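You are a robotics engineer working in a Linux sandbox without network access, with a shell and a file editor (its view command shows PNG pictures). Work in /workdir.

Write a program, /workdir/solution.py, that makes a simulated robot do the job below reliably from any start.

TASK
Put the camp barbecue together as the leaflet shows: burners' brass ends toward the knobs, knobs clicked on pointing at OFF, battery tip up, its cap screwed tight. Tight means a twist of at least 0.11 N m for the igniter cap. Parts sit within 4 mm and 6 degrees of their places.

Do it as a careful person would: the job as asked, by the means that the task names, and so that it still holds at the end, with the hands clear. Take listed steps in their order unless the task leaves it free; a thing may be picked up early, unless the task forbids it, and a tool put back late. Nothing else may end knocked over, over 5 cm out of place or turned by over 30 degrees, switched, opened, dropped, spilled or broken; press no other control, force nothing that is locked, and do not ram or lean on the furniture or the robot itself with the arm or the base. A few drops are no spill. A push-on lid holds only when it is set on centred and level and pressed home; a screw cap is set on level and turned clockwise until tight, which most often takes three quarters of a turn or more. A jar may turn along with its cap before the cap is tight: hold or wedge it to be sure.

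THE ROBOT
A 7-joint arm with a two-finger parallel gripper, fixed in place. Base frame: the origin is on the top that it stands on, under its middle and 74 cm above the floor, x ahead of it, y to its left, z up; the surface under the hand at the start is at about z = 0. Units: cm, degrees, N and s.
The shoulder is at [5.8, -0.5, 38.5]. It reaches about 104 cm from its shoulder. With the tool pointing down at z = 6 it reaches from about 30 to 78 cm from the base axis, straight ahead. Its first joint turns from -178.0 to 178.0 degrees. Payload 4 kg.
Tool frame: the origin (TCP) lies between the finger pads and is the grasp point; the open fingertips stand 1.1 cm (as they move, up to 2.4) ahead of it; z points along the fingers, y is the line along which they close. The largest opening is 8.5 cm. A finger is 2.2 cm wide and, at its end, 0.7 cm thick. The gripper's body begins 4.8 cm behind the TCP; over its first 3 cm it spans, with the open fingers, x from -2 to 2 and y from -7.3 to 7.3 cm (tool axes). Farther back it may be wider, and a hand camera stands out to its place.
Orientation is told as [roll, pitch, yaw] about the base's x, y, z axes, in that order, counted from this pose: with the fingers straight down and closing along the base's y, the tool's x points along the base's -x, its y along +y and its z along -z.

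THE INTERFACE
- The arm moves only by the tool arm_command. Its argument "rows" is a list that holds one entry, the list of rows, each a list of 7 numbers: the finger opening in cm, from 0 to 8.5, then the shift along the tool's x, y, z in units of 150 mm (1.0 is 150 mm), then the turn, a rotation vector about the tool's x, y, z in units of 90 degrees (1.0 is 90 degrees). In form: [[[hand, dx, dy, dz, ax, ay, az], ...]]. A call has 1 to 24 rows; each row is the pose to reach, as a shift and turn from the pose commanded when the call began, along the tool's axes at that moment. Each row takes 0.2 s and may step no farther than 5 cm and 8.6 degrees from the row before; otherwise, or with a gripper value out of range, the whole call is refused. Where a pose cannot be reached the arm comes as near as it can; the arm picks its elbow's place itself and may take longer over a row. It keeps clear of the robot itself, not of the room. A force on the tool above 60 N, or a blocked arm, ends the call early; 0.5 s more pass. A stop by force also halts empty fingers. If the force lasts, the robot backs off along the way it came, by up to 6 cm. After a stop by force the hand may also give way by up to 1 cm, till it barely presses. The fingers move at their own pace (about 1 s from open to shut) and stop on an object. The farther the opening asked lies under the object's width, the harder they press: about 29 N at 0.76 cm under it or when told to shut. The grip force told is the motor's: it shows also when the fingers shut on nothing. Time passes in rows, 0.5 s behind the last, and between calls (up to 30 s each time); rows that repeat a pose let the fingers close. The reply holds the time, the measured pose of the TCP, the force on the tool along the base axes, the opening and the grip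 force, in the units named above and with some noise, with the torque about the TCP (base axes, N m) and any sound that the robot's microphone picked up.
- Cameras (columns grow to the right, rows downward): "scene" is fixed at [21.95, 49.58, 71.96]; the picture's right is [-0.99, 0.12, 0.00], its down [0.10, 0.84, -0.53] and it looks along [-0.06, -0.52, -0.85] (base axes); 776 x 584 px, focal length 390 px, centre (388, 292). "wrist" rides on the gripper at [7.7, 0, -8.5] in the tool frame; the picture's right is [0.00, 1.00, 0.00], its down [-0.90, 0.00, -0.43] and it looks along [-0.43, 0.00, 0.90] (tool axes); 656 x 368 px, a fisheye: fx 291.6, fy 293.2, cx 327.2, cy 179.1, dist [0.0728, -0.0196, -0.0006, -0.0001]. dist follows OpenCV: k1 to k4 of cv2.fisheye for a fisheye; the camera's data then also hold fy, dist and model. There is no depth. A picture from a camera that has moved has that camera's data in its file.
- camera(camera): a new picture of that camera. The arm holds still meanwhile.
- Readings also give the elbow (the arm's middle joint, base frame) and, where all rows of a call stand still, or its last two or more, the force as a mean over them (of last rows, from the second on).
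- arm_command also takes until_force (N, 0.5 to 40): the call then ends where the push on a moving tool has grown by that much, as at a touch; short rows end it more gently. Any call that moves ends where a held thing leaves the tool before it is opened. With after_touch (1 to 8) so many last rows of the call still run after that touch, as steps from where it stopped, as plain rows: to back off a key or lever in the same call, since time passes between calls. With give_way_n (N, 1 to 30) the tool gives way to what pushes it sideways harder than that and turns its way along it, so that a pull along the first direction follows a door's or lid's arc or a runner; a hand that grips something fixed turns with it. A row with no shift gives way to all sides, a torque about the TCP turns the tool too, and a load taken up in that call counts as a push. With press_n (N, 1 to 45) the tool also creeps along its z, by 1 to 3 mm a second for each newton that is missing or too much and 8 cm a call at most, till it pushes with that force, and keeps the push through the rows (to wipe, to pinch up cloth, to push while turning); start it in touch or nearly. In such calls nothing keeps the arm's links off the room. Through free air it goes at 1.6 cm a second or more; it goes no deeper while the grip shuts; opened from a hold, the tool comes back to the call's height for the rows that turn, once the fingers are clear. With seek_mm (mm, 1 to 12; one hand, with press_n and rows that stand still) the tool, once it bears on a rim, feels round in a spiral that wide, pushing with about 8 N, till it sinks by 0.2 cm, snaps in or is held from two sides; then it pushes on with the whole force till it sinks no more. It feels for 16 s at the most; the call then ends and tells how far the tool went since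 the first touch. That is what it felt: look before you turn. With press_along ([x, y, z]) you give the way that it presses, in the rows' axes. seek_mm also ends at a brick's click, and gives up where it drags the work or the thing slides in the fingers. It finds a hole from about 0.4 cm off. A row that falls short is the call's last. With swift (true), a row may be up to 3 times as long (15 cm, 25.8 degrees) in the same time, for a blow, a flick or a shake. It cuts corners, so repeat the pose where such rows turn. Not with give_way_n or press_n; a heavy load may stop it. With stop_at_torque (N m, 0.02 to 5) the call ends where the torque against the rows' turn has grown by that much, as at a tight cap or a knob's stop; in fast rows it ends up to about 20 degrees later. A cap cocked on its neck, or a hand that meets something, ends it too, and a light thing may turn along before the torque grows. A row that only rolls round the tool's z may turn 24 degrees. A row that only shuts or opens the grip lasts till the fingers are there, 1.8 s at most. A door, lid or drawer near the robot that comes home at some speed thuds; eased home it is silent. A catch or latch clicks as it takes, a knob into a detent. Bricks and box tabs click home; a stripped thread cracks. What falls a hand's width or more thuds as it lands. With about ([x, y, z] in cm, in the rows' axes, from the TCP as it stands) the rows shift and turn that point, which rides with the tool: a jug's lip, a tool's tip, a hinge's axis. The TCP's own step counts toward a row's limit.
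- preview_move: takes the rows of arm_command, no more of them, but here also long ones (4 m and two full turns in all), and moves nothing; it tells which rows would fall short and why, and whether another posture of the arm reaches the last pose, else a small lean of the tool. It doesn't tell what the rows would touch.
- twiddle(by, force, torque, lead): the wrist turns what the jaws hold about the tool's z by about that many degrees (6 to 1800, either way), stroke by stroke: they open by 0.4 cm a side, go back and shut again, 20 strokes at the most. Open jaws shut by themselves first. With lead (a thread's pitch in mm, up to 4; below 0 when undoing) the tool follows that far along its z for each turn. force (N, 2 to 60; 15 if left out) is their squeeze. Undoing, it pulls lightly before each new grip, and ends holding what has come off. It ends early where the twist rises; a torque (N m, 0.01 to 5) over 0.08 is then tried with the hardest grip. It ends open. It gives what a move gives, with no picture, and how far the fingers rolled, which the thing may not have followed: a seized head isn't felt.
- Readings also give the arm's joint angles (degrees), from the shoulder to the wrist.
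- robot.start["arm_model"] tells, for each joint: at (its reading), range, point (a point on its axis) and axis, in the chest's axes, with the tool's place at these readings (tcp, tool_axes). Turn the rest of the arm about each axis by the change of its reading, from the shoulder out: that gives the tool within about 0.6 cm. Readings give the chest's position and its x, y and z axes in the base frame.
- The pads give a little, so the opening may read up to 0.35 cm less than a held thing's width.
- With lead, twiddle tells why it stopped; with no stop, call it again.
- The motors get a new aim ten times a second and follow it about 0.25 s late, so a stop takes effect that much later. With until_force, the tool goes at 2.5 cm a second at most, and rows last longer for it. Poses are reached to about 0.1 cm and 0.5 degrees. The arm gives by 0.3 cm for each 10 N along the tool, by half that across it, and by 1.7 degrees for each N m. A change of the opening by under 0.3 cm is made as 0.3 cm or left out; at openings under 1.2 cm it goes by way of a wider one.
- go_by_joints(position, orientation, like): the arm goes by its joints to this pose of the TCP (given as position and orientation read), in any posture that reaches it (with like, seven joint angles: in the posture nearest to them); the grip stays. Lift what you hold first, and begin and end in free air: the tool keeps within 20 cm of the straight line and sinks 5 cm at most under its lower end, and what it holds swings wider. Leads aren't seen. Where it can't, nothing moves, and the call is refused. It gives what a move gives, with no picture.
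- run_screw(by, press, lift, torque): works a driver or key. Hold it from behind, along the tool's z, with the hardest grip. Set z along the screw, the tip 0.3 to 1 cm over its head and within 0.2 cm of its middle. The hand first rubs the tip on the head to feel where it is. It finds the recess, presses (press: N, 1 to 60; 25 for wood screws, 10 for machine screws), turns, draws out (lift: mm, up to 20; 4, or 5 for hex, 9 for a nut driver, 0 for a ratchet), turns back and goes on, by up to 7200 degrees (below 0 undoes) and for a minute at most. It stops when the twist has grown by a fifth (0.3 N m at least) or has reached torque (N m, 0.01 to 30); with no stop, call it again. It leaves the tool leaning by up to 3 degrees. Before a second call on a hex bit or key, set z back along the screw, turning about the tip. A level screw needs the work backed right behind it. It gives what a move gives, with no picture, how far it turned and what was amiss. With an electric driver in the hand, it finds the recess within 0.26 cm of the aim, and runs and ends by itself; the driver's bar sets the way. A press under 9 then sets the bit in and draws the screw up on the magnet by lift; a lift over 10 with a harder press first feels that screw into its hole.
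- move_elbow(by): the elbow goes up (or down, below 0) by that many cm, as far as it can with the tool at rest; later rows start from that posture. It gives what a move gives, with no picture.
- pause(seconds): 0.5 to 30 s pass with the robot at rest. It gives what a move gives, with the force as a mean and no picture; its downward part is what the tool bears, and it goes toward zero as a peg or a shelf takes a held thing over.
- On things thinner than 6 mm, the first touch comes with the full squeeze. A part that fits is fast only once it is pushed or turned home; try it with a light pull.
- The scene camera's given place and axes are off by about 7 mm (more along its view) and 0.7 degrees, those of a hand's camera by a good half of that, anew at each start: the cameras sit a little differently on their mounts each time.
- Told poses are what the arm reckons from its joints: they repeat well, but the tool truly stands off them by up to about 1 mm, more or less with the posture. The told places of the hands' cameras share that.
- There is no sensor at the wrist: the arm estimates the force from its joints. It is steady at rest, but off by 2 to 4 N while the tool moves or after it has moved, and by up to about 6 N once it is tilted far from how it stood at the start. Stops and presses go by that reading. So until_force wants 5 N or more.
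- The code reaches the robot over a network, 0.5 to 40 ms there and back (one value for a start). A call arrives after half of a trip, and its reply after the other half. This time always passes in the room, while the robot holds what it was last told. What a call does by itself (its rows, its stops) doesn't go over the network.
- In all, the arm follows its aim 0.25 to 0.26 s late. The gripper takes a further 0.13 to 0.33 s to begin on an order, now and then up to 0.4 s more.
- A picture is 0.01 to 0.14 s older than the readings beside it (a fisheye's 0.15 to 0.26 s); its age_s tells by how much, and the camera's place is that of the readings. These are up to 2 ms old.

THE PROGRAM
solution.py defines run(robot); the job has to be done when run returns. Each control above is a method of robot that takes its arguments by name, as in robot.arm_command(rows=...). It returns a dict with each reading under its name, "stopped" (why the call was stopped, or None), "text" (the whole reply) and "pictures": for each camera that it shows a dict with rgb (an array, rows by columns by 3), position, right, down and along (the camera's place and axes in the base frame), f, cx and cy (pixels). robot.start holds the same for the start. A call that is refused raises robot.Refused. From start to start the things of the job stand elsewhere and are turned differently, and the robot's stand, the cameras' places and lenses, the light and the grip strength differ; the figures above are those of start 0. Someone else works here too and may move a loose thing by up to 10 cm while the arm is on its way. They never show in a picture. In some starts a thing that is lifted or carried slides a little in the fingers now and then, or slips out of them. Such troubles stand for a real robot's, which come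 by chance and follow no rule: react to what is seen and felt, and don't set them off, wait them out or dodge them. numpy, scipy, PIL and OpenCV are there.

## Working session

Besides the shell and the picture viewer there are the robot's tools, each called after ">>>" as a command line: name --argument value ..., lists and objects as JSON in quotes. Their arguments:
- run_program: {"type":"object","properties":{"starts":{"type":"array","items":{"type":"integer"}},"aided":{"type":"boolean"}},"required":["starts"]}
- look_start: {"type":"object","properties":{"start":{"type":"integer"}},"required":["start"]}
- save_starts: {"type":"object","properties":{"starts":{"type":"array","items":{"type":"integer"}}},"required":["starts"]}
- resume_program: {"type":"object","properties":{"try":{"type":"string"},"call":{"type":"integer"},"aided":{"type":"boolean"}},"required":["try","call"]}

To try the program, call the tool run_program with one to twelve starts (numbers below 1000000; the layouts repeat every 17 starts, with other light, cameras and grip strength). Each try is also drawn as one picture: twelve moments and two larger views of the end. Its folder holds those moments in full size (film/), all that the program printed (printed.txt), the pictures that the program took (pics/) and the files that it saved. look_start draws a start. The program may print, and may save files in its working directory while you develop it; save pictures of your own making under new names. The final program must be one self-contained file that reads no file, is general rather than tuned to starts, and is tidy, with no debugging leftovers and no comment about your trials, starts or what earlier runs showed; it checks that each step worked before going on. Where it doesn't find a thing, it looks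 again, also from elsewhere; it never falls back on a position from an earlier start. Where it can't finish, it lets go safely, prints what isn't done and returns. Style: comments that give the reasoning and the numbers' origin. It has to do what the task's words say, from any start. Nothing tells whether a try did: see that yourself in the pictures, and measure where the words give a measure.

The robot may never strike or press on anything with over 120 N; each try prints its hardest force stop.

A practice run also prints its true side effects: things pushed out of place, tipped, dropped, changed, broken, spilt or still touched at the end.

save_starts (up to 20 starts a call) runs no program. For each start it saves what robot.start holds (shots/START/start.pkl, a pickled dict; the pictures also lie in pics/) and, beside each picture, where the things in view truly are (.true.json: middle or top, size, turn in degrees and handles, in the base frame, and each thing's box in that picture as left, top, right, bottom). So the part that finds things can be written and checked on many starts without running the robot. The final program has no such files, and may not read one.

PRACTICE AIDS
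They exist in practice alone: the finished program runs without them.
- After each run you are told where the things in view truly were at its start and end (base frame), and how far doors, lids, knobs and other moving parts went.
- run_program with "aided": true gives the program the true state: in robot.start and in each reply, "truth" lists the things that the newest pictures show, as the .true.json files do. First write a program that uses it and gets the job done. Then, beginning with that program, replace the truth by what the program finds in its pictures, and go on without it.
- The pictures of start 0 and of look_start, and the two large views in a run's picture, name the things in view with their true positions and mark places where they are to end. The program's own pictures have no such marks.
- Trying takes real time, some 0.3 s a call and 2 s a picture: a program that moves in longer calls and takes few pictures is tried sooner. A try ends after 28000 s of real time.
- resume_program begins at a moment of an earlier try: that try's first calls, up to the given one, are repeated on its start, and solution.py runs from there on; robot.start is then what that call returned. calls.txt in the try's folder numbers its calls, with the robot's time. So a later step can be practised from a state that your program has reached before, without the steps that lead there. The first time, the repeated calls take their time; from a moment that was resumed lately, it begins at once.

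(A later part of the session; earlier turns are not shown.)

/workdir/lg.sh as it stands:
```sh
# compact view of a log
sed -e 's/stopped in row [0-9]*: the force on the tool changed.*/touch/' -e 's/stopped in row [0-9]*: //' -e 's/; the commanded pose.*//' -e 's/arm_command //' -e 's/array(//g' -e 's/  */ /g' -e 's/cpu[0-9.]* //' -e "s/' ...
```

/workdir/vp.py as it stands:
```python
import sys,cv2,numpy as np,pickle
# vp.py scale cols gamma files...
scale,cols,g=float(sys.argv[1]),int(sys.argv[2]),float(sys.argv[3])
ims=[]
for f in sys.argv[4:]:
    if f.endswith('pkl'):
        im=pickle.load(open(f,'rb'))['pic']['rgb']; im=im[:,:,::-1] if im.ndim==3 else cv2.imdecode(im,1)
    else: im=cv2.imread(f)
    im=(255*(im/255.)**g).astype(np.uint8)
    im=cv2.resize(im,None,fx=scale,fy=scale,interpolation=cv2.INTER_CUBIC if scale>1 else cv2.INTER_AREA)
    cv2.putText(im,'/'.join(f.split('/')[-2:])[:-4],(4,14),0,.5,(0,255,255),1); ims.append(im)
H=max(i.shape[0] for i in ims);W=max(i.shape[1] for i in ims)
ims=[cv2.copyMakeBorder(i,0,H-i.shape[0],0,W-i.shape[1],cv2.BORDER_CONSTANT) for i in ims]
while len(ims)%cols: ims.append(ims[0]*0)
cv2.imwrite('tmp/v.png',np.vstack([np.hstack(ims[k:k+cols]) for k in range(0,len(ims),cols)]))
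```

```bash
cd /workdir && sh lg.sh runs/021_start1 170 > tmp/l; grep -B5 -A1 'SETBACK take' tmp/l; sed -n '/===== 7/,/SETBACK install/p' tmp/l | grep -v 'fit recog' | head -32; echo ---- 4; sh lg.sh runs/021_start4 170 > tmp/l; grep -m2 -B3 'SETBACK' tmp/l; grep -A1 truth tmp/l | grep -B1 measure_held | grep -v '^--' | paste - - | awk '{print}' | sed 's/ truth //; s/fit measure_held//' | cut -c1-120
```

```text
 fit recognise [-0.08 -0.4 2.32] 0.45
 plan #37 t55 ('burner', [ 31.6, -13. , -1.3]), 'w2.2 at[0. 0.] yaw90 tilt0', [-9. , 0. , 4.4, 0. , 6. , 0. ]))
 44 {uf: 7} [34.92, 25.94, 3.89] 3.53 touch
 45 {uf: 6} [34.91, 25.93, 3.89] 3.53 touch
 descend #45 t66 1.21 [-0.3, -1.9, 2.2]
!! SETBACK take 45 the fingers met something on their way to the burner [34.91 25.93 3.89] 3.53
 withdraw #48 t69 cpu0.0
 install #311 t421 ===== 7
 plan #311 t421 None
 318 {uf: 6} [91.32, -27.96, 3.08] 0.0 touch
 drag #321 t442 [ 71.51 -16.2 6.37]
 survey #343 t471 knob[ -2.1 -26.5 0.2] knob[ 10.8 -21.2 -156.4] knob[ -10.6 -27.6 -161.2] grate[-27.3 -13.6 174.7] ignit[ 9.5 -28.9 0. ] batte[20. -4. 0.] [-45.7 7.8 -0.
 install #343 t471 ===== 7
 plan #343 t471 ('grate', [-27.3, -13.6, 174.7]), 'w4.64 at[0. 0.] yaw90 tilt0', [ 0. , 0. , 9.2, 0. , 0. , 180. ]))
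 plan #347 t481 ('grate', [-27.2, -13. , 174.8]), 'w4.64 at[0. 0.] yaw90 tilt0', [ 0. , 0. , 9.2, 0. , 0. , 180. ]))
 descend #353 t489 0.02 [-0.9, -1.1, 3.9]
 truth v58 grill grate [-0.63 -0.02 0.01] tilt 0
 fit measure_held [-0.03 -0. -0.11 0.07 -1.17 -0.06] 0.48
 take #358 t493 4.65 29.7
 truth v59 grill grate [-0.57 -0.01 0.38] tilt 1
 fit measure_held [ 0. 0.01 0.01 0.01 0.08 -0.03] 0.27
 fit track_barbecue [0.01 0.04 0. ] 0.24
 366 {uf: 6} [46.62, -6.11, 11.85] 4.65 touch
 descend #366 t505 0.44 [0.4, 0.0, 0.2]
 truth v60 grill grate [ 0.05 -0.6 -0.5 179.75] tilt 6
 fit check_seat [-0.05 0.46 -0.15 0.82 -0.24 0.07] 0.11
 install #372 t511 ===== 8
!! SETBACK install 372 no grate is to be seen [46.67 -6.1 20.98] 8.51
---- 4
 fit check_seat [ 0.06 0.12 -0.02 -0.1 -0.01 0.1 ] 0.19
 install #349 t486 ===== 9
 plan #349 t486 ('battery', [30.2, -1.9, -0. ]), 'w1.36 at[0. 0.] yaw-0 tilt0', [ 10.3, -13. , 6.8, 0. , 0. , 90. ]))
!! SETBACK install 352 the battery is no longer where it lay [24.54 22.07 17.11] 8.51
--
 measure_barbecue #371 t521 [ 44.57 -0.66 0. 0. 0. 134.63] [ 0.25 0.26 -0.42 0.01 -0.28 0.22]
 survey #389 t544 knob[-13. -20.9 -31.5] knob[ 2.1 -26.8 -4.7] knob[ -3.6 -23. 111.9] ignit[ 8.3 -20.8 0. ] batte[30.2 -1.7 0. ] [-39.1 18.7 -6. ]
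 plan #389 t544 ('battery', [30.2, -1.7, 0. ]), 'w1.36 at[0. 0.] yaw-0 tilt0', [ 10.3, -13. , 6.8, 0. , 0. , 90. ]))
!! SETBACK install 393 the battery is no longer where it lay [24.6 22.11 17.17] 8.51
v12 burner tube [ 0.01 -0.02 0.05] tilt 0	  [ 0. 0.01 0.03 -0.12 0.84 0.27] 0.35
v13 burner tube [ 0.01 -0.13 0.12] tilt 6	  [ 0.03 0.01 -0.08 -0.13 -0.12 -0.03] 0.31
v16 burner tube [ 0.51 -0.03 -0.04] tilt 0	  [ 0.47 0. -0.01 -0.06 0.35 0.12] 0.37
v17 burner tube [0.06 0. 0.09] tilt 0	  [ 0.01 -0. -0.05 0.02 0.2 0.04] 0.39
v20 burner tube [ 0.1 0.01 -0.03] tilt 0	  [ 0.01 0. -0.03 -0.03 0.54 -0.03] 0.43
v21 burner tube [0.04 0.13 0.13] tilt 6	  [ 0.01 -0. -0.05 0.04 -0.18 0.03] 0.41
v24 flame guard [-0.04 0. -0.02] tilt 0	  [-0.01 0.01 -0. -0.14 0.11 0.09] 0.62
v25 flame guard [ 0.02 -0.06 0. ] tilt 0	  [-0. 0. -0.03 0.01 -0.1 -0.01] 0.34
v28 flame guard [ 0.02 -0.01 -0.01] tilt 0	  [ 0.02 0.01 0.03 -0.13 -0.06 0.12] 0.64
v29 flame guard [-0.03 -0.05 0.05] tilt 0	  [-0. 0. -0.01 0.06 0.01 0.01] 0.32
v32 flame guard [0.01 0.03 0.05] tilt 0	  [ 0. 0.01 0.03 -0.14 0.07 0.11] 0.65
v33 flame guard [-0.01 -0.04 -0.06] tilt 0	  [ 0. -0. -0.04 0.1 -0.07 0.03] 0.4
v36 griddle plate [-0.04 0.04 0.14] tilt 1	  [-0.02 0.03 0.07 -0.38 0.11 0.17] 0.57
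v37 griddle plate [-0.02 -0.08 0.03] tilt 1	  [ 0. 0. 0.01 -0.03 -0.11 -0. ] 0.43
v40 grill grate [ 0.05 -0.01 -0.01] tilt 0	  [ 0.01 0.02 0.03 0.12 -0.16 0.05] 0.65
v41 grill grate [ 0.05 -0. -0.05] tilt 0	  [ 0. 0. 0. 0. -0.01 -0.03] 0.39
v50 grill grate [-0. 0.05 0.02] tilt 0	  [-0.02 0.02 0.02 -0.16 -0.23 0.1 ] 0.62
v51 grill grate [-0.02 0. 0.44] tilt 0	  [-0.08 -0. 0.42 -0.02 0.52 -0.01] 0.35
```

```bash
cd /workdir && sh lg.sh runs/021_start14 170 > tmp/l; grep -B3 'SETBACK.*reach' tmp/l | grep -v survey | head -14; grep -m1 -B16 'SETBACK.*seat' tmp/l | cut -c1-130; grep -E 'truth.*batt|plan.*batt' tmp/l | tail -5; ls runs/021_start1/v0[56]*  runs/021_start4/v06* runs/021_start13/v00* | tr '\n' ' ' | sed 's/runs.021_//g'
```

```text
 truth v32 flame guard [ 0.02 -0.12 -0.01] tilt 0
 fit measure_held [ 0.01 0.03 -0.02 -0.46 -0.28 0.04] 0.68
 take #220 t333 4.4 26.0
!! SETBACK install 220 a place is out of reach [-0.17 38.02 5.84] 4.4
--
 truth v44 flame guard [-0.04 -0.13 -0.01] tilt 0
 fit measure_held [-0.01 0.03 -0.02 -0.44 -0.38 0.07] 0.69
 take #281 t430 4.4 25.6
!! SETBACK install 281 a place is out of reach [-0.17 37.94 5.86] 4.4
--
 truth v56 flame guard [ 0.06 -0.05 0.01] tilt 0
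 fit measure_held [ 0.02 0. -0.01 -0.11 -0.2 -0.14] 0.69
 take #342 t528 4.4 25.2
!! SETBACK install 342 a place is out of reach [-0.18 37.75 5.9 ] 4.4
 descend #780 t1240 1.02 [0.6, 0.3, -0.9]
 782 {uf: 6} [44.31, 2.49, 13.26] 3.48 touch
 783 {uf: 6} [44.3, 2.48, 13.26] 3.48 touch
 descend #783 t1245 1.02 [0.3, 0.6, -0.3]
 785 {uf: 6} [43.58, 2.09, 13.27] 3.48 touch
 786 {uf: 6} [43.58, 2.1, 13.27] 3.48 touch
 descend #786 t1248 1.03 [0.4, -0.4, -1.3]
 788 {uf: 6} [43.94, 2.48, 13.27] 3.48 touch
 789 {uf: 6} [43.95, 2.48, 13.27] 3.48 touch
 descend #789 t1252 1.03 [0.2, -0.6, -0.6]
 791 {uf: 6} [43.95, 1.81, 13.26] 3.48 touch
 792 {uf: 6} [43.95, 1.82, 13.26] 3.48 touch
 descend #792 t1256 1.02 [-0.5, 0.9, -0.9]
 794 {uf: 6} [44.3, 2.09, 13.27] 3.48 touch
 795 {uf: 6} [44.3, 2.08, 13.27] 3.48 touch
 descend #795 t1260 1.03 [0.7, -0.8, -0.3]
!! SETBACK install 795 the knob does not go into its seat [44.3 2.08 13.27] 3.48
 plan #608 t928 ('battery', [14.3, 13.5, 0. ]), 'w1.36 at[-1. 0.5] yaw152 tilt51', [ 10.3, -13. , 6.8, 0. , 0. , -30. ]))
 plan #611 t935 ('battery', [14.1, 13.6, 0. ]), 'w1.36 at[-1. 0.5] yaw152 tilt51', [ 10.3, -13. , 6.8, 0. , 0. , -30. ]))
 truth v102 igniter battery [ 0.04 -0. 0.07] tilt 1
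 truth v103 igniter battery [ 0.04 -0.09 -0.04] tilt 1
 truth v104 igniter battery [ 0.1 0.02 0. 33.86] tilt 0
start1/v050_check_seat.pkl start1/v051_survey.pkl start1/v052_survey.pkl start1/v053_survey.pkl start1/v054_survey.pkl start1/v055_survey.pkl start1/v056_survey.pkl start1/v057_inspect.pkl start1/v058_take.pkl start1/v059_lower.pkl start1/v060_check_seat.pkl start1/v061_measure_barbecue.pkl start1/v062_measure_barbecue.pkl start1/v063_measure_barbecue.pkl start1/v064_measure_barbecue.pkl start1/v065_survey.pkl start1/v066_survey.pkl start1/v067_survey.pkl start1/v068_survey.pkl start1/v069_survey.pkl start13/v001_measure_barbecue.pkl start13/v002_measure_barbecue.pkl start13/v003_measure_barbecue.pkl start13/v004_measure_barbecue.pkl start13/v005_survey.pkl start13/v006_survey.pkl start13/v007_survey.pkl start13/v008_survey.pkl start13/v009_survey.pkl start4/v060_survey.pkl start4/v061_survey.pkl start4/v062_survey.pkl start4/v063_survey.pkl start4/v064_inspect.pkl start4/v065_measure_barbecue.pkl start4/v066_measure_barbecue.pkl start4/v067_measure_barbecue.pkl start4/v068_measure_barbecue.pkl start4/v069_survey.pkl 
```

```bash
cd /workdir && grep -E 'truth v1[0-2][0-9] gas|plan.*knob' tmp/l | head -12 | cut -c1-130; grep -B1 -A3 'v11[0-9] gas' tmp/l | grep fit | tail -5; sh lg.sh runs/021_start1 400 | grep -m2 ' survey' | cut -c1-420; python vp.py 1 3 .8 runs/021_start1/v0{11,47,57,58,69}*.pkl runs/021_start4/v064*.pkl runs/021_start13/v00{7,6}*.pkl runs/021_start14/v119*.pkl
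```

```text
 plan #673 t1099 ('knob', [ 0.1, -27.9, 87.8]), 'w1.2 at[0. 0.] yaw90 tilt0', [-10.5, -13. , 9.8, 0. , 0. , 0. ]))
 plan #677 t1107 ('knob', [ 0.2, -27.9, 94.1]), 'w1.2 at[0. 0.] yaw90 tilt0', [-10.5, -13. , 9.8, 0. , 0. , 0. ]))
 truth v110 gas knob [ 0.08 -0.02 -0.06] tilt 0
 truth v111 gas knob [ 0. -0.07 -0.01] tilt 0
 truth v112 gas knob [ 0.18 -0.07 0. -0.14] tilt 0
 plan #707 t1143 ('knob', [ 5.9, -28.3, -83.4]), 'w1.2 at[0. 0.] yaw90 tilt0', [ -4. , -13. , 9.8, 0. , 0. , 0. ]))
 plan #710 t1149 ('knob', [ 5.9, -28.3, -86.1]), 'w1.2 at[0. 0.] yaw90 tilt0', [ -4. , -13. , 9.8, 0. , 0. , 0. ]))
 truth v114 gas knob [-0.11 0.08 0.02] tilt 0
 truth v115 gas knob [-0.05 -0.14 0. ] tilt 0
 truth v116 gas knob [ 0.19 0.02 0. -0.14] tilt 0
 plan #738 t1183 ('knob', [ -8.3, -21.3, 121.5]), 'w1.2 at[0. 0.6] yaw90 tilt24', [ 2.5, -13. , 9.8, 0. , 0. , 0. ]))
 plan #743 t1191 ('knob', [ -8.3, -21.3, 115.9]), 'w3.38 at[0. 0.] yaw-0 tilt0', [ 2.5, -13. , 9.8, 0. , 0. , 0. ]))
 fit track_barbecue [ 0.02 -0.03 0. ] 0.29
 fit check_seat [ 0.06 -0.03 0.02 0.37 0.2 -0.03] 0.6
 fit measure_held [ 0. 0. 0.05 -0. -0. -0. ] 0.33
 fit measure_held [-0. 0. 0.01 -0. -0.01 -0. ] 0.29
 fit track_barbecue [0.03 0.07 0. ] 0.45
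 survey #33 t44 flame[ 38.6 -13.8 4.2] flame[ 61.6 -9.9 175.4] flame[ 49.9 -7.9 152.9] burne[ 21.7 -15.2 10.1] burne[ 31.7 -13. -1.3] burne[ 26.9 -17.2 1.7] knob[ 10.9 -21.3 -157.1] knob[ -2. -26.4 -0.1] gridd[-24. -17. 2.7] knob[ -10.6 -27.5 -160.9] grate[-49.6 -20.9 7.3] ignit[ 9.6 -28.9 -0. ] batte[20.1 -4. 0. ] [-45.7 7.8 -0. ]
 survey #87 t123 flame[ 38.6 -13.7 4.2] burne[ 21.7 -15.2 10.1] burne[ 26.9 -17.1 1.6] flame[ 49.8 -7.8 153. ] flame[ 61.5 -9.8 175.3] knob[ -2.1 -26.5 0.4] knob[ 10.9 -21.2 -156.7] gridd[-24. -17.1 2.8] burne[33.3 -6.9 -1.3] knob[ -10.6 -27.6 -160.4] grate[-49.7 -21. 7.2] ignit[ 9.6 -28.9 0. ] batte[20. -4. 0.] [-45.7 7.8 -0. ]
```

View /workdir/tmp/v.png

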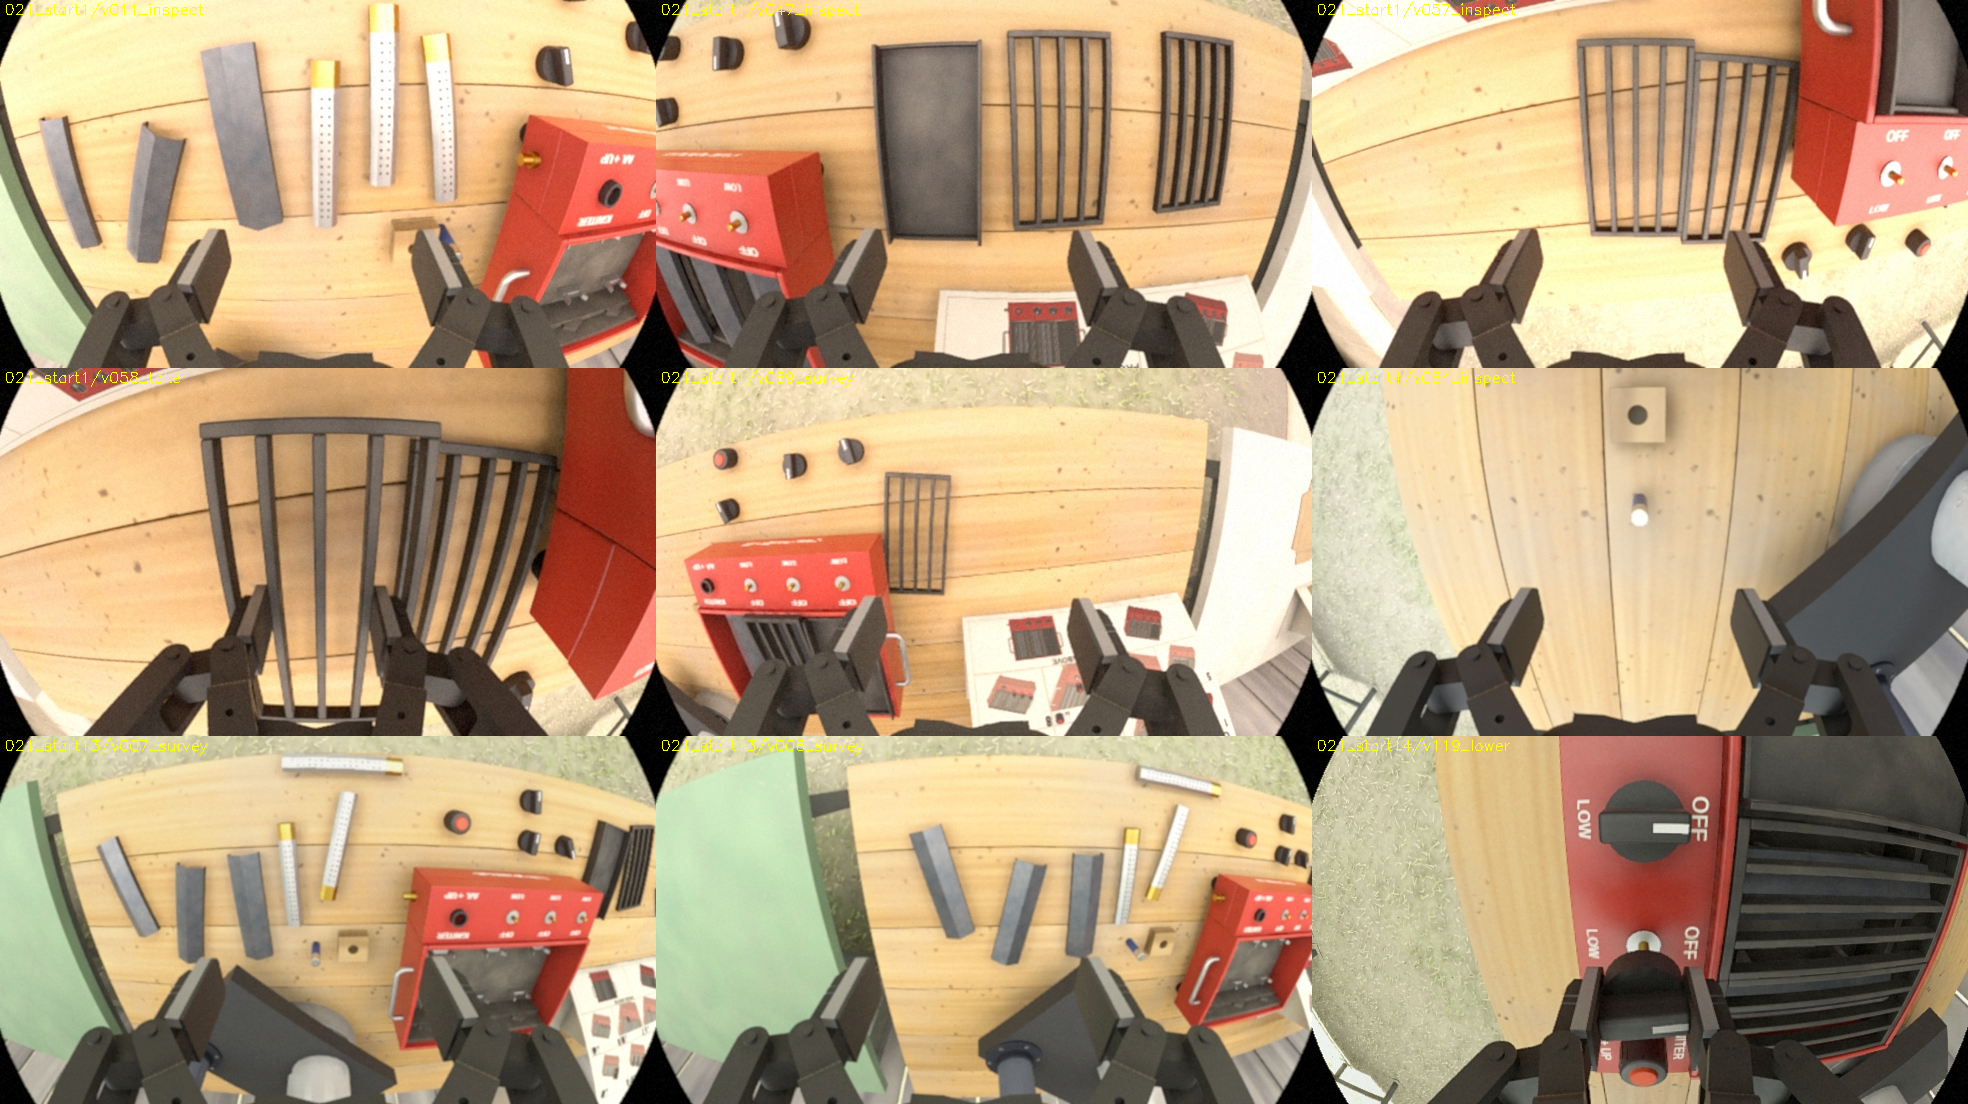

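>>> save_starts --starts '[17,18,19,20,21,22,23,24,25,26,27,28,29,30,31,32,33,34,35,36]'

```text
shots/17: start.pkl, pics/000_scene.true.json, pics/000_wrist.true.json
shots/18: start.pkl, pics/000_scene.true.json, pics/000_wrist.true.json
shots/19: start.pkl, pics/000_scene.true.json, pics/000_wrist.true.json
shots/20: start.pkl, pics/000_scene.true.json, pics/000_wrist.true.json
shots/21: start.pkl, pics/000_scene.true.json, pics/000_wrist.true.json
shots/22: start.pkl, pics/000_scene.true.json, pics/000_wrist.true.json
shots/23: start.pkl, pics/000_scene.true.json, pics/000_wrist.true.json
shots/24: start.pkl, pics/000_scene.true.json, pics/000_wrist.true.json
shots/25: start.pkl, pics/000_scene.true.json, pics/000_wrist.true.json
shots/26: start.pkl, pics/000_scene.true.json, pics/000_wrist.true.json
shots/27: start.pkl, pics/000_scene.true.json, pics/000_wrist.true.json
shots/28: start.pkl, pics/000_scene.true.json, pics/000_wrist.true.json
shots/29: start.pkl, pics/000_scene.true.json, pics/000_wrist.true.json
shots/30: start.pkl, pics/000_scene.true.json, pics/000_wrist.true.json
shots/31: start.pkl, pics/000_scene.true.json, pics/000_wrist.true.json
shots/32: start.pkl, pics/000_scene.true.json, pics/000_wrist.true.json
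shots/33: start.pkl, pics/000_scene.true.json, pics/000_wrist.true.json
shots/34: start.pkl, pics/000_scene.true.json, pics/000_wrist.true.json
shots/35: start.pkl, pics/000_scene.true.json, pics/000_wrist.true.json
shots/36: start.pkl, pics/000_scene.true.json, pics/000_wrist.true.json
```

```bash
cd /workdir && python vp.py .5 6 1 $(for i in $(seq 1 36); do echo shots/$i/pics/000_wrist.png; done)
```

```text
(no output)
```

View /workdir/tmp/v.png

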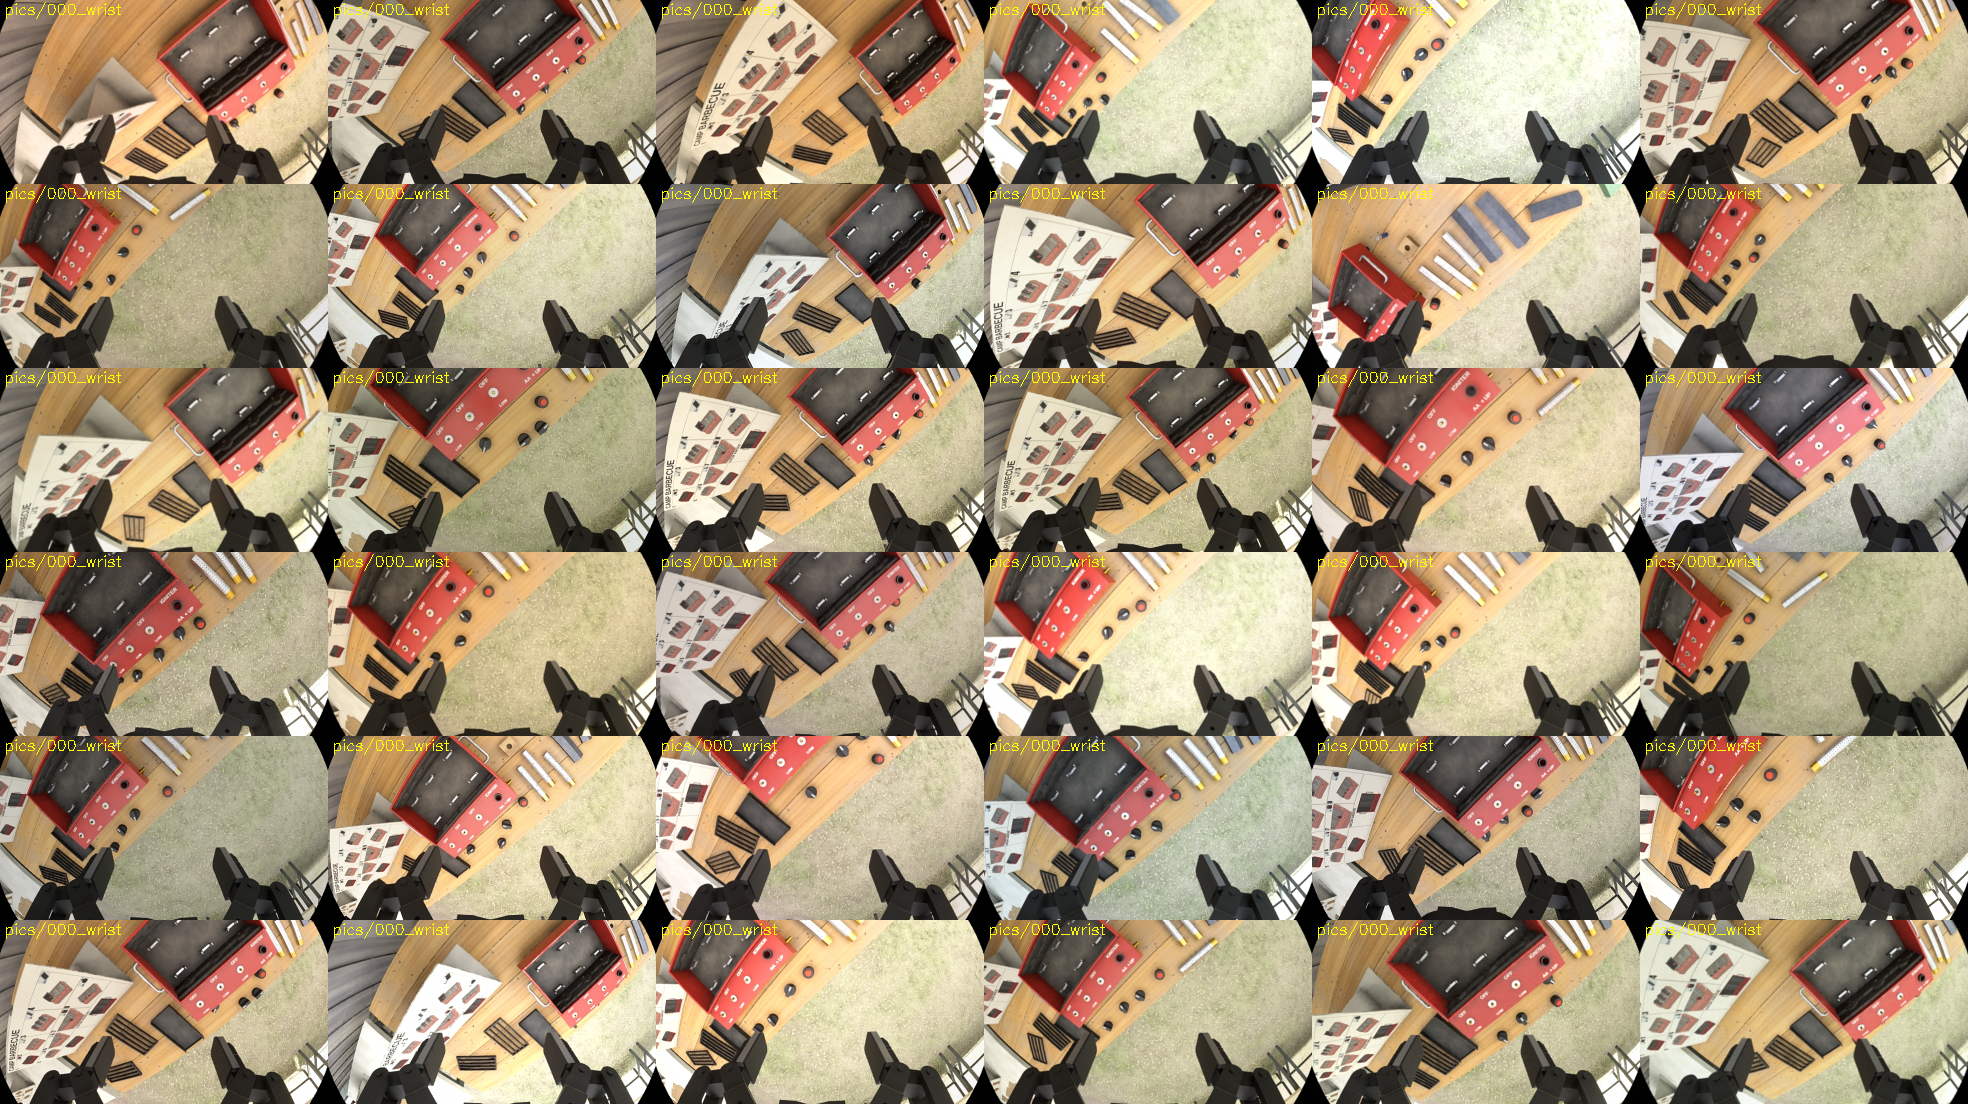

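```bash
cd /workdir; ls; wc -l src/*; cat mk.sh lg.sh; cat src/a_geom.py src/b_shapes.py
```

```text
base.py
c2.py
cam.py
dev.py
final.py
lg.sh
mk.sh
old
ov.py
pics
runs
shots
solution.py
src
start0
t.py
t2.py
t3.py
tl.py
tmp
tune.py
vp.py
  170 src/a_geom.py
   62 src/b_shapes.py
  173 src/c_view.py
  102 src/d_kinds.py
  127 src/e_arm.py
  425 src/f_job.py
  101 src/m0.py
   23 src/x_survey.py
   69 src/z_debug.py
 1252 total
cd /workdir; cat src/a_geom.py src/b_shapes.py src/c_view.py src/d_kinds.py src/e_arm.py src/f_job.py > final.py
if [ "$1" = final ]; then cp final.py solution.py; else cat final.py src/z_debug.py > solution.py; fi
python -c "import final" 
# compact view of a log
sed -e 's/stopped in row [0-9]*: the force on the tool changed.*/touch/' -e 's/stopped in row [0-9]*: //' -e 's/; the commanded pose.*//' -e 's/arm_command //' -e 's/array(//g' -e 's/  */ /g' -e 's/cpu[0-9.]* //' -e "s/'until_force'/uf/" $1/log.txt | cut -c1-${2:-170}
import collections
import dataclasses
import functools
import itertools

import cv2
import numpy as np
from scipy.spatial import ConvexHull
from scipy.spatial.transform import Rotation

# ----------------------------------------------------------------------------------------------
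# Poses are 4 x 4 matrices; lengths are in cm and angles in degrees.
# ----------------------------------------------------------------------------------------------

inv = np.linalg.inv
SAME = np.eye(4)
DOWN = np.diag([-1.0, 1.0, -1.0, 1.0])  # the tool at roll, pitch and yaw 0


def shift(x=0.0, y=0.0, z=0.0):
    pose = np.eye(4)
    pose[:3, 3] = x, y, z
    return pose


def spin(x=0.0, y=0.0, z=0.0):
    """The turn by this rotation vector."""
    pose = np.eye(4)
    pose[:3, :3] = cv2.Rodrigues(np.radians(np.array([x, y, z], float)))[0]
    return pose


def nudge(six):
    return shift(*six[:3]) @ spin(*six[3:6])


def turn_of(pose):
    return Rotation.from_matrix(pose[:3, :3]).as_rotvec(degrees=True)


def apply(pose, points):
    return np.asarray(points, float) @ pose[:3, :3].T + pose[:3, 3]


def at_height(pose, z):
    return shift(z=z - pose[2, 3]) @ pose


def heading(pose):
    """The yaw, read from the y axis: the closing line of the tool, the length of a part."""
    return np.degrees(np.arctan2(-pose[0, 1], pose[1, 1]))


def tilt(pose):
    return np.degrees(np.arccos(np.clip(pose[2, 2], -1, 1)))


def apart(a, b):
    """The level distance between two poses."""
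    return np.linalg.norm(a[:2, 3] - b[:2, 3])


def wrap(angle):
    return (angle + 180) % 360 - 180


def unit(vectors):
    return vectors / (np.linalg.norm(vectors, axis=-1, keepdims=True) + 1e-9)


def sin(angle):
    return np.sin(np.radians(angle))


def cos(angle):
    return np.cos(np.radians(angle))


# ----------------------------------------------------------------------------------------------
# Shapes. One model of each thing serves to find it, to measure it and to keep clear of it.
# ----------------------------------------------------------------------------------------------

COLOURS = ["wood", "red", "white", "dark", "brass", "blue", "grey"]


class Prism:
    """A convex outline drawn out along one axis. A round one shows no creases on its side."""

    def __init__(self, outline, axis, span, colour=None, rounded=False):
        outline = np.array(outline, float)
        outline = outline[ConvexHull(outline).vertices]
        sides = np.roll(outline, -1, axis=0) - outline
        normals = np.insert(unit(sides[:, ::-1] * [1, -1]), axis, 0, axis=1)
        low, high = (np.insert(outline, axis, end, axis=1) for end in span)
        along = np.eye(3)[axis]
        self.colour = colour
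        self.normals = np.vstack([normals, -along, along])
        self.offsets = (np.vstack([low, high]) @ self.normals.T).max(axis=0)
        self.edges = []  # two ends, the normals of the two faces, whether it is rounded off
        for i, normal in enumerate(normals):
            j = (i + 1) % len(normals)
            self.edges += [(low[i], low[j], normal, -along, False),
                           (high[i], high[j], normal, along, False),
                           (low[j], high[j], normal, normals[j], rounded)]

    def distance(self, points):
        """Below zero inside; outside it is never more than the true distance."""
        return (points @ self.normals.T - self.offsets).max(axis=-1)

    def hides(self, eye, points, margin):
        """Whether the line of sight to each point passes within `margin` of the prism."""
        room = self.offsets + margin - self.normals @ eye
        rate = (points - eye) @ self.normals.T
        share = room / np.where(np.abs(rate) < 1e-9, 1e-9, rate)
        enter = np.where(rate <= -1e-9, share, 0).max(axis=-1)
        leave = np.where(rate > -1e-9, share, 1).min(axis=-1)
        return enter < leave


def box(x, y, z, colour=None):
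    return Prism(list(itertools.product(x, y)), 2, sorted(z), colour)


def rod(radius, z, colour=None, at=(0, 0), sides=24):
    angles = np.arange(sides) * 360 / sides
    return Prism(np.c_[cos(angles), sin(angles)] * radius + at, 2, z, colour, rounded=True)


def bar(half_profile, y, colour=None):
    """A prism along y; its profile, in x and z, is the same on both sides."""
    return Prism([(side * x, z) for x, z in half_profile for side in (1, -1)], 1, y, colour)


class Shape:
    """Prisms that make up a thing, with points about `spacing` apart along their edges."""

    def __init__(self, *prisms, spacing=0.5):
        self.prisms = prisms
        samples = []
        for prism in prisms:
            colour = COLOURS.index(prism.colour) if prism.colour else -1
            for a, b, left, right, rounded in prism.edges:
                count = int(np.ceil(np.linalg.norm(b - a) / spacing))
                points = a + np.outer((np.arange(count) + 0.5) / count, b - a)
                for other in prisms:  # where prisms of one colour join, there is no edge
                    if other is not prism and other.colour == prism.colour:
                        for way in (2 * left - right, 2 * right - left):
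                            points = points[other.distance(points + 0.01 * way) > 0]
                facts = [*unit(b - a), *left, *right, rounded, colour]
                samples.append(np.c_[points, np.tile(facts, (len(points), 1))])
        samples = np.vstack(samples)
        self.points, self.tangents, self.left, self.right = np.split(samples[:, :12], 4, axis=1)
        self.rounded, self.colours = samples[:, 12] > 0, samples[:, 13].astype(int)
        self.bounds = self.points.min(axis=0), self.points.max(axis=0)
        self.radius = np.linalg.norm(self.points[:, :2], axis=1).max()

    def distance(self, points):
        return np.min([prism.distance(points) for prism in self.prisms], axis=0)

    def hides(self, eye, points, margin):
        return np.any([prism.hides(eye, points, margin) for prism in self.prisms], axis=0)

    def edges_seen_from(self, eye):
        """The numbers of the edge points that show from there."""
        left = np.sum((eye - self.points) * self.left, axis=1) > 0
        right = np.sum((eye - self.points) * self.right, axis=1) > 0
        facing = np.flatnonzero(np.where(self.rounded, left ^ right, left | right) & (self.colours >= 0))
        return facing[~self.hides(eye, self.points[facing], -0.02)]


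TUBE_PROFILE = [(0.62, 0), (1.09, 0.5), (1.09, 1.08), (0.62, 1.58)]
TUBE = Shape(bar(TUBE_PROFILE, (-5.22, 7.3), "white"), bar(TUBE_PROFILE, (-7.3, -5.22), "brass"))
GUARD = Shape(*(Prism([(s * x, z) for x, z in sheet], 1, (-8.1, 8.1), "grey") for s in (1, -1)
                for sheet in ([(2.2, 0), (2.2, 0.9), (2.05, 0.9), (2.05, 0)],
                              [(2.2, 0.9), (0, 2.1), (0, 1.93), (2.2, 0.73)])))
GRIDDLE = Shape(box((-4.37, 4.37), (-8.77, 8.77), (0, 0.4), "dark"),
                *(box((s * 4.08, s * 4.37), (-8.77, 8.77), (0, 2.13), "dark") for s in (1, -1)),
                *(box((-4.37, 4.37), (s * 8.5, s * 8.77), (0, 1.15), "dark") for s in (1, -1)))
GRATE = Shape(*(box((x - 0.24, x + 0.24), (-8.79, 8.79), (0.05, 1.03), "dark")
                for x in np.linspace(-4.14, 4.14, 5)),
              *(box((-4.38, 4.38), (s * 8.22, s * 8.79), (0.05, 1.03), "dark") for s in (1, -1)))
BATTERY = Shape(rod(0.69, (0, 3.3), "blue"), rod(0.69, (3.3, 4.76)), rod(0.69, (4.76, 4.78), "grey"))
CAP = Shape(rod(1.5, (0, 2.6), "dark"), rod(0.83, (2.6, 2.92), "red"))
KNOB = Shape(rod(1.69, (0, 1.13), "dark"), box((-0.56, 0.56), (-1.64, 1.64), (1.13, 2.67), "dark"),
             box((-0.2, 0.2), (0.28, 1.56), (2.67, 2.69), "white"), spacing=0.25)
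STEMS = [(x, -13.05) for x in (-10.5, -4.0, 2.5)]
WELL = (10.3, -13.05)
BARBECUE = Shape(
    box((-14.15, 14.15), (-16.75, -9.6), (0, 9.65)), box((-14, 14), (-9.5, 9.5), (0, 2.5)),
    *(box((-14.15, 14.15), (s * 9.0, s * 9.6), (0, 10.4)) for s in (1, -1)),
    *(box((s * 13.6, s * 14.15), (-9.6, 9.6), (0, 10.4)) for s in (1, -1)),
    *(rod(0.28, (9.65, 10.9), at=at, sides=4) for at in STEMS),
    rod(1.05, (9.65, 10.3), at=WELL, sides=8),
    box((14, 16.3), (-13.8, -12.3), (4, 6.5)),
    *(box((s * 14, s * 16.85), (-4.9, 4.9), (8, 9)) for s in (1, -1)), spacing=1)
RIM = [(s * (0.09 + 0.2 * sin(a)), 10.23 + 0.2 * cos(a)) for s in (1, -1) for a in (10, 35, 60, 90)]
TOP = Shape(
    box((-14.15, 14.15), (-16.73, -9.5), (9.64, 9.65), "red"),
    *(Prism(np.add(RIM, (s * 9.29, 0)), 0, (-13.6, 13.6), "red", rounded=True) for s in (1, -1)),
    *(Prism(np.add(RIM, (s * 13.87, 0)), 1, (-9.6, 9.6), "red", rounded=True) for s in (1, -1)),
    *(rod(0.9, (9.65, 9.8), "white", at) for at in STEMS),
    rod(1.05, (9.65, 10.3), "dark", WELL))
LEAFLET = Shape(Prism([(-9.65, 0), (3.3, 26.5), (3.4, 26.5), (-9.55, 0)], 0, (-21, 21), "white"),
                Prism([(-9.5, 0), (3.4, 26.4), (9.65, 0)], 0, (-20.9, 20.9)), spacing=1.5)
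# The robot's own stand, in the base frame: foot, plate, first link and camera pole.
STAND = Shape(rod(12.5, (0, 4), sides=16), box((-10, 11.5), (-14, 21), (7.3, 10)),
              rod(5, (10, 45), at=(6, 0), sides=8), rod(4.5, (10, 70), at=(-6, 16), sides=8), spacing=1.5)
# Behind the hand, in the tool frame: the camera with its bracket, and the wrist.
WRIST = Shape(box((0, 10), (-2.5, 2.5), (-12, -7.5)), box((0, 9), (-4.5, 4.5), (-16.5, -12)),
              box((-5.5, -3), (-2.3, 2.3), (-11.5, -7.5)), rod(4.8, (-36, -14), sides=8), spacing=1.5)
WIDEST = 8.5


def fingertip(width):
    return 1.1 - 4.4 + np.sqrt(5.75 ** 2 - (width / 2 - 0.57) ** 2)


@functools.lru_cache(None)
def hand(width):
    inner, tip = width / 2, fingertip(width)
    swing = np.degrees(np.arccos((inner - 0.57) / 5.75)) - 56.7
    y, z = 3.06 + 3.17 * cos(swing), -8.35 + 3.17 * sin(swing)
    finger = [(inner, tip), (inner + 0.7, tip), (inner + 1.15, tip - 1.2),
              (inner + 1.15, tip - 4), (inner, tip - 4)]
    links = [(inner + 0.1, tip - 3.9), (inner + 1.2, tip - 3.9), (inner + 3.2, tip - 4.7),
             (y + 0.7, z), (y + 0.3, z - 0.8), (0.7, -8.5)]
    knuckle = [(inner + 0.1, tip - 3.9), (inner + 1.3, tip - 3.9), (2, -8.5), (0.7, -8.5)]
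    return Shape(*(Prism([(s * a, b) for a, b in outline], 0, (-half, half))
                   for s in (1, -1) for outline, half in ((finger, 1.1), (links, 1.3), (knuckle, 2.0))),
                 box((-2.0, 2.0), (-3.8, 3.8), (-8.7, -6.3)), rod(3.8, (-14, -8.7), sides=12), spacing=1)
```

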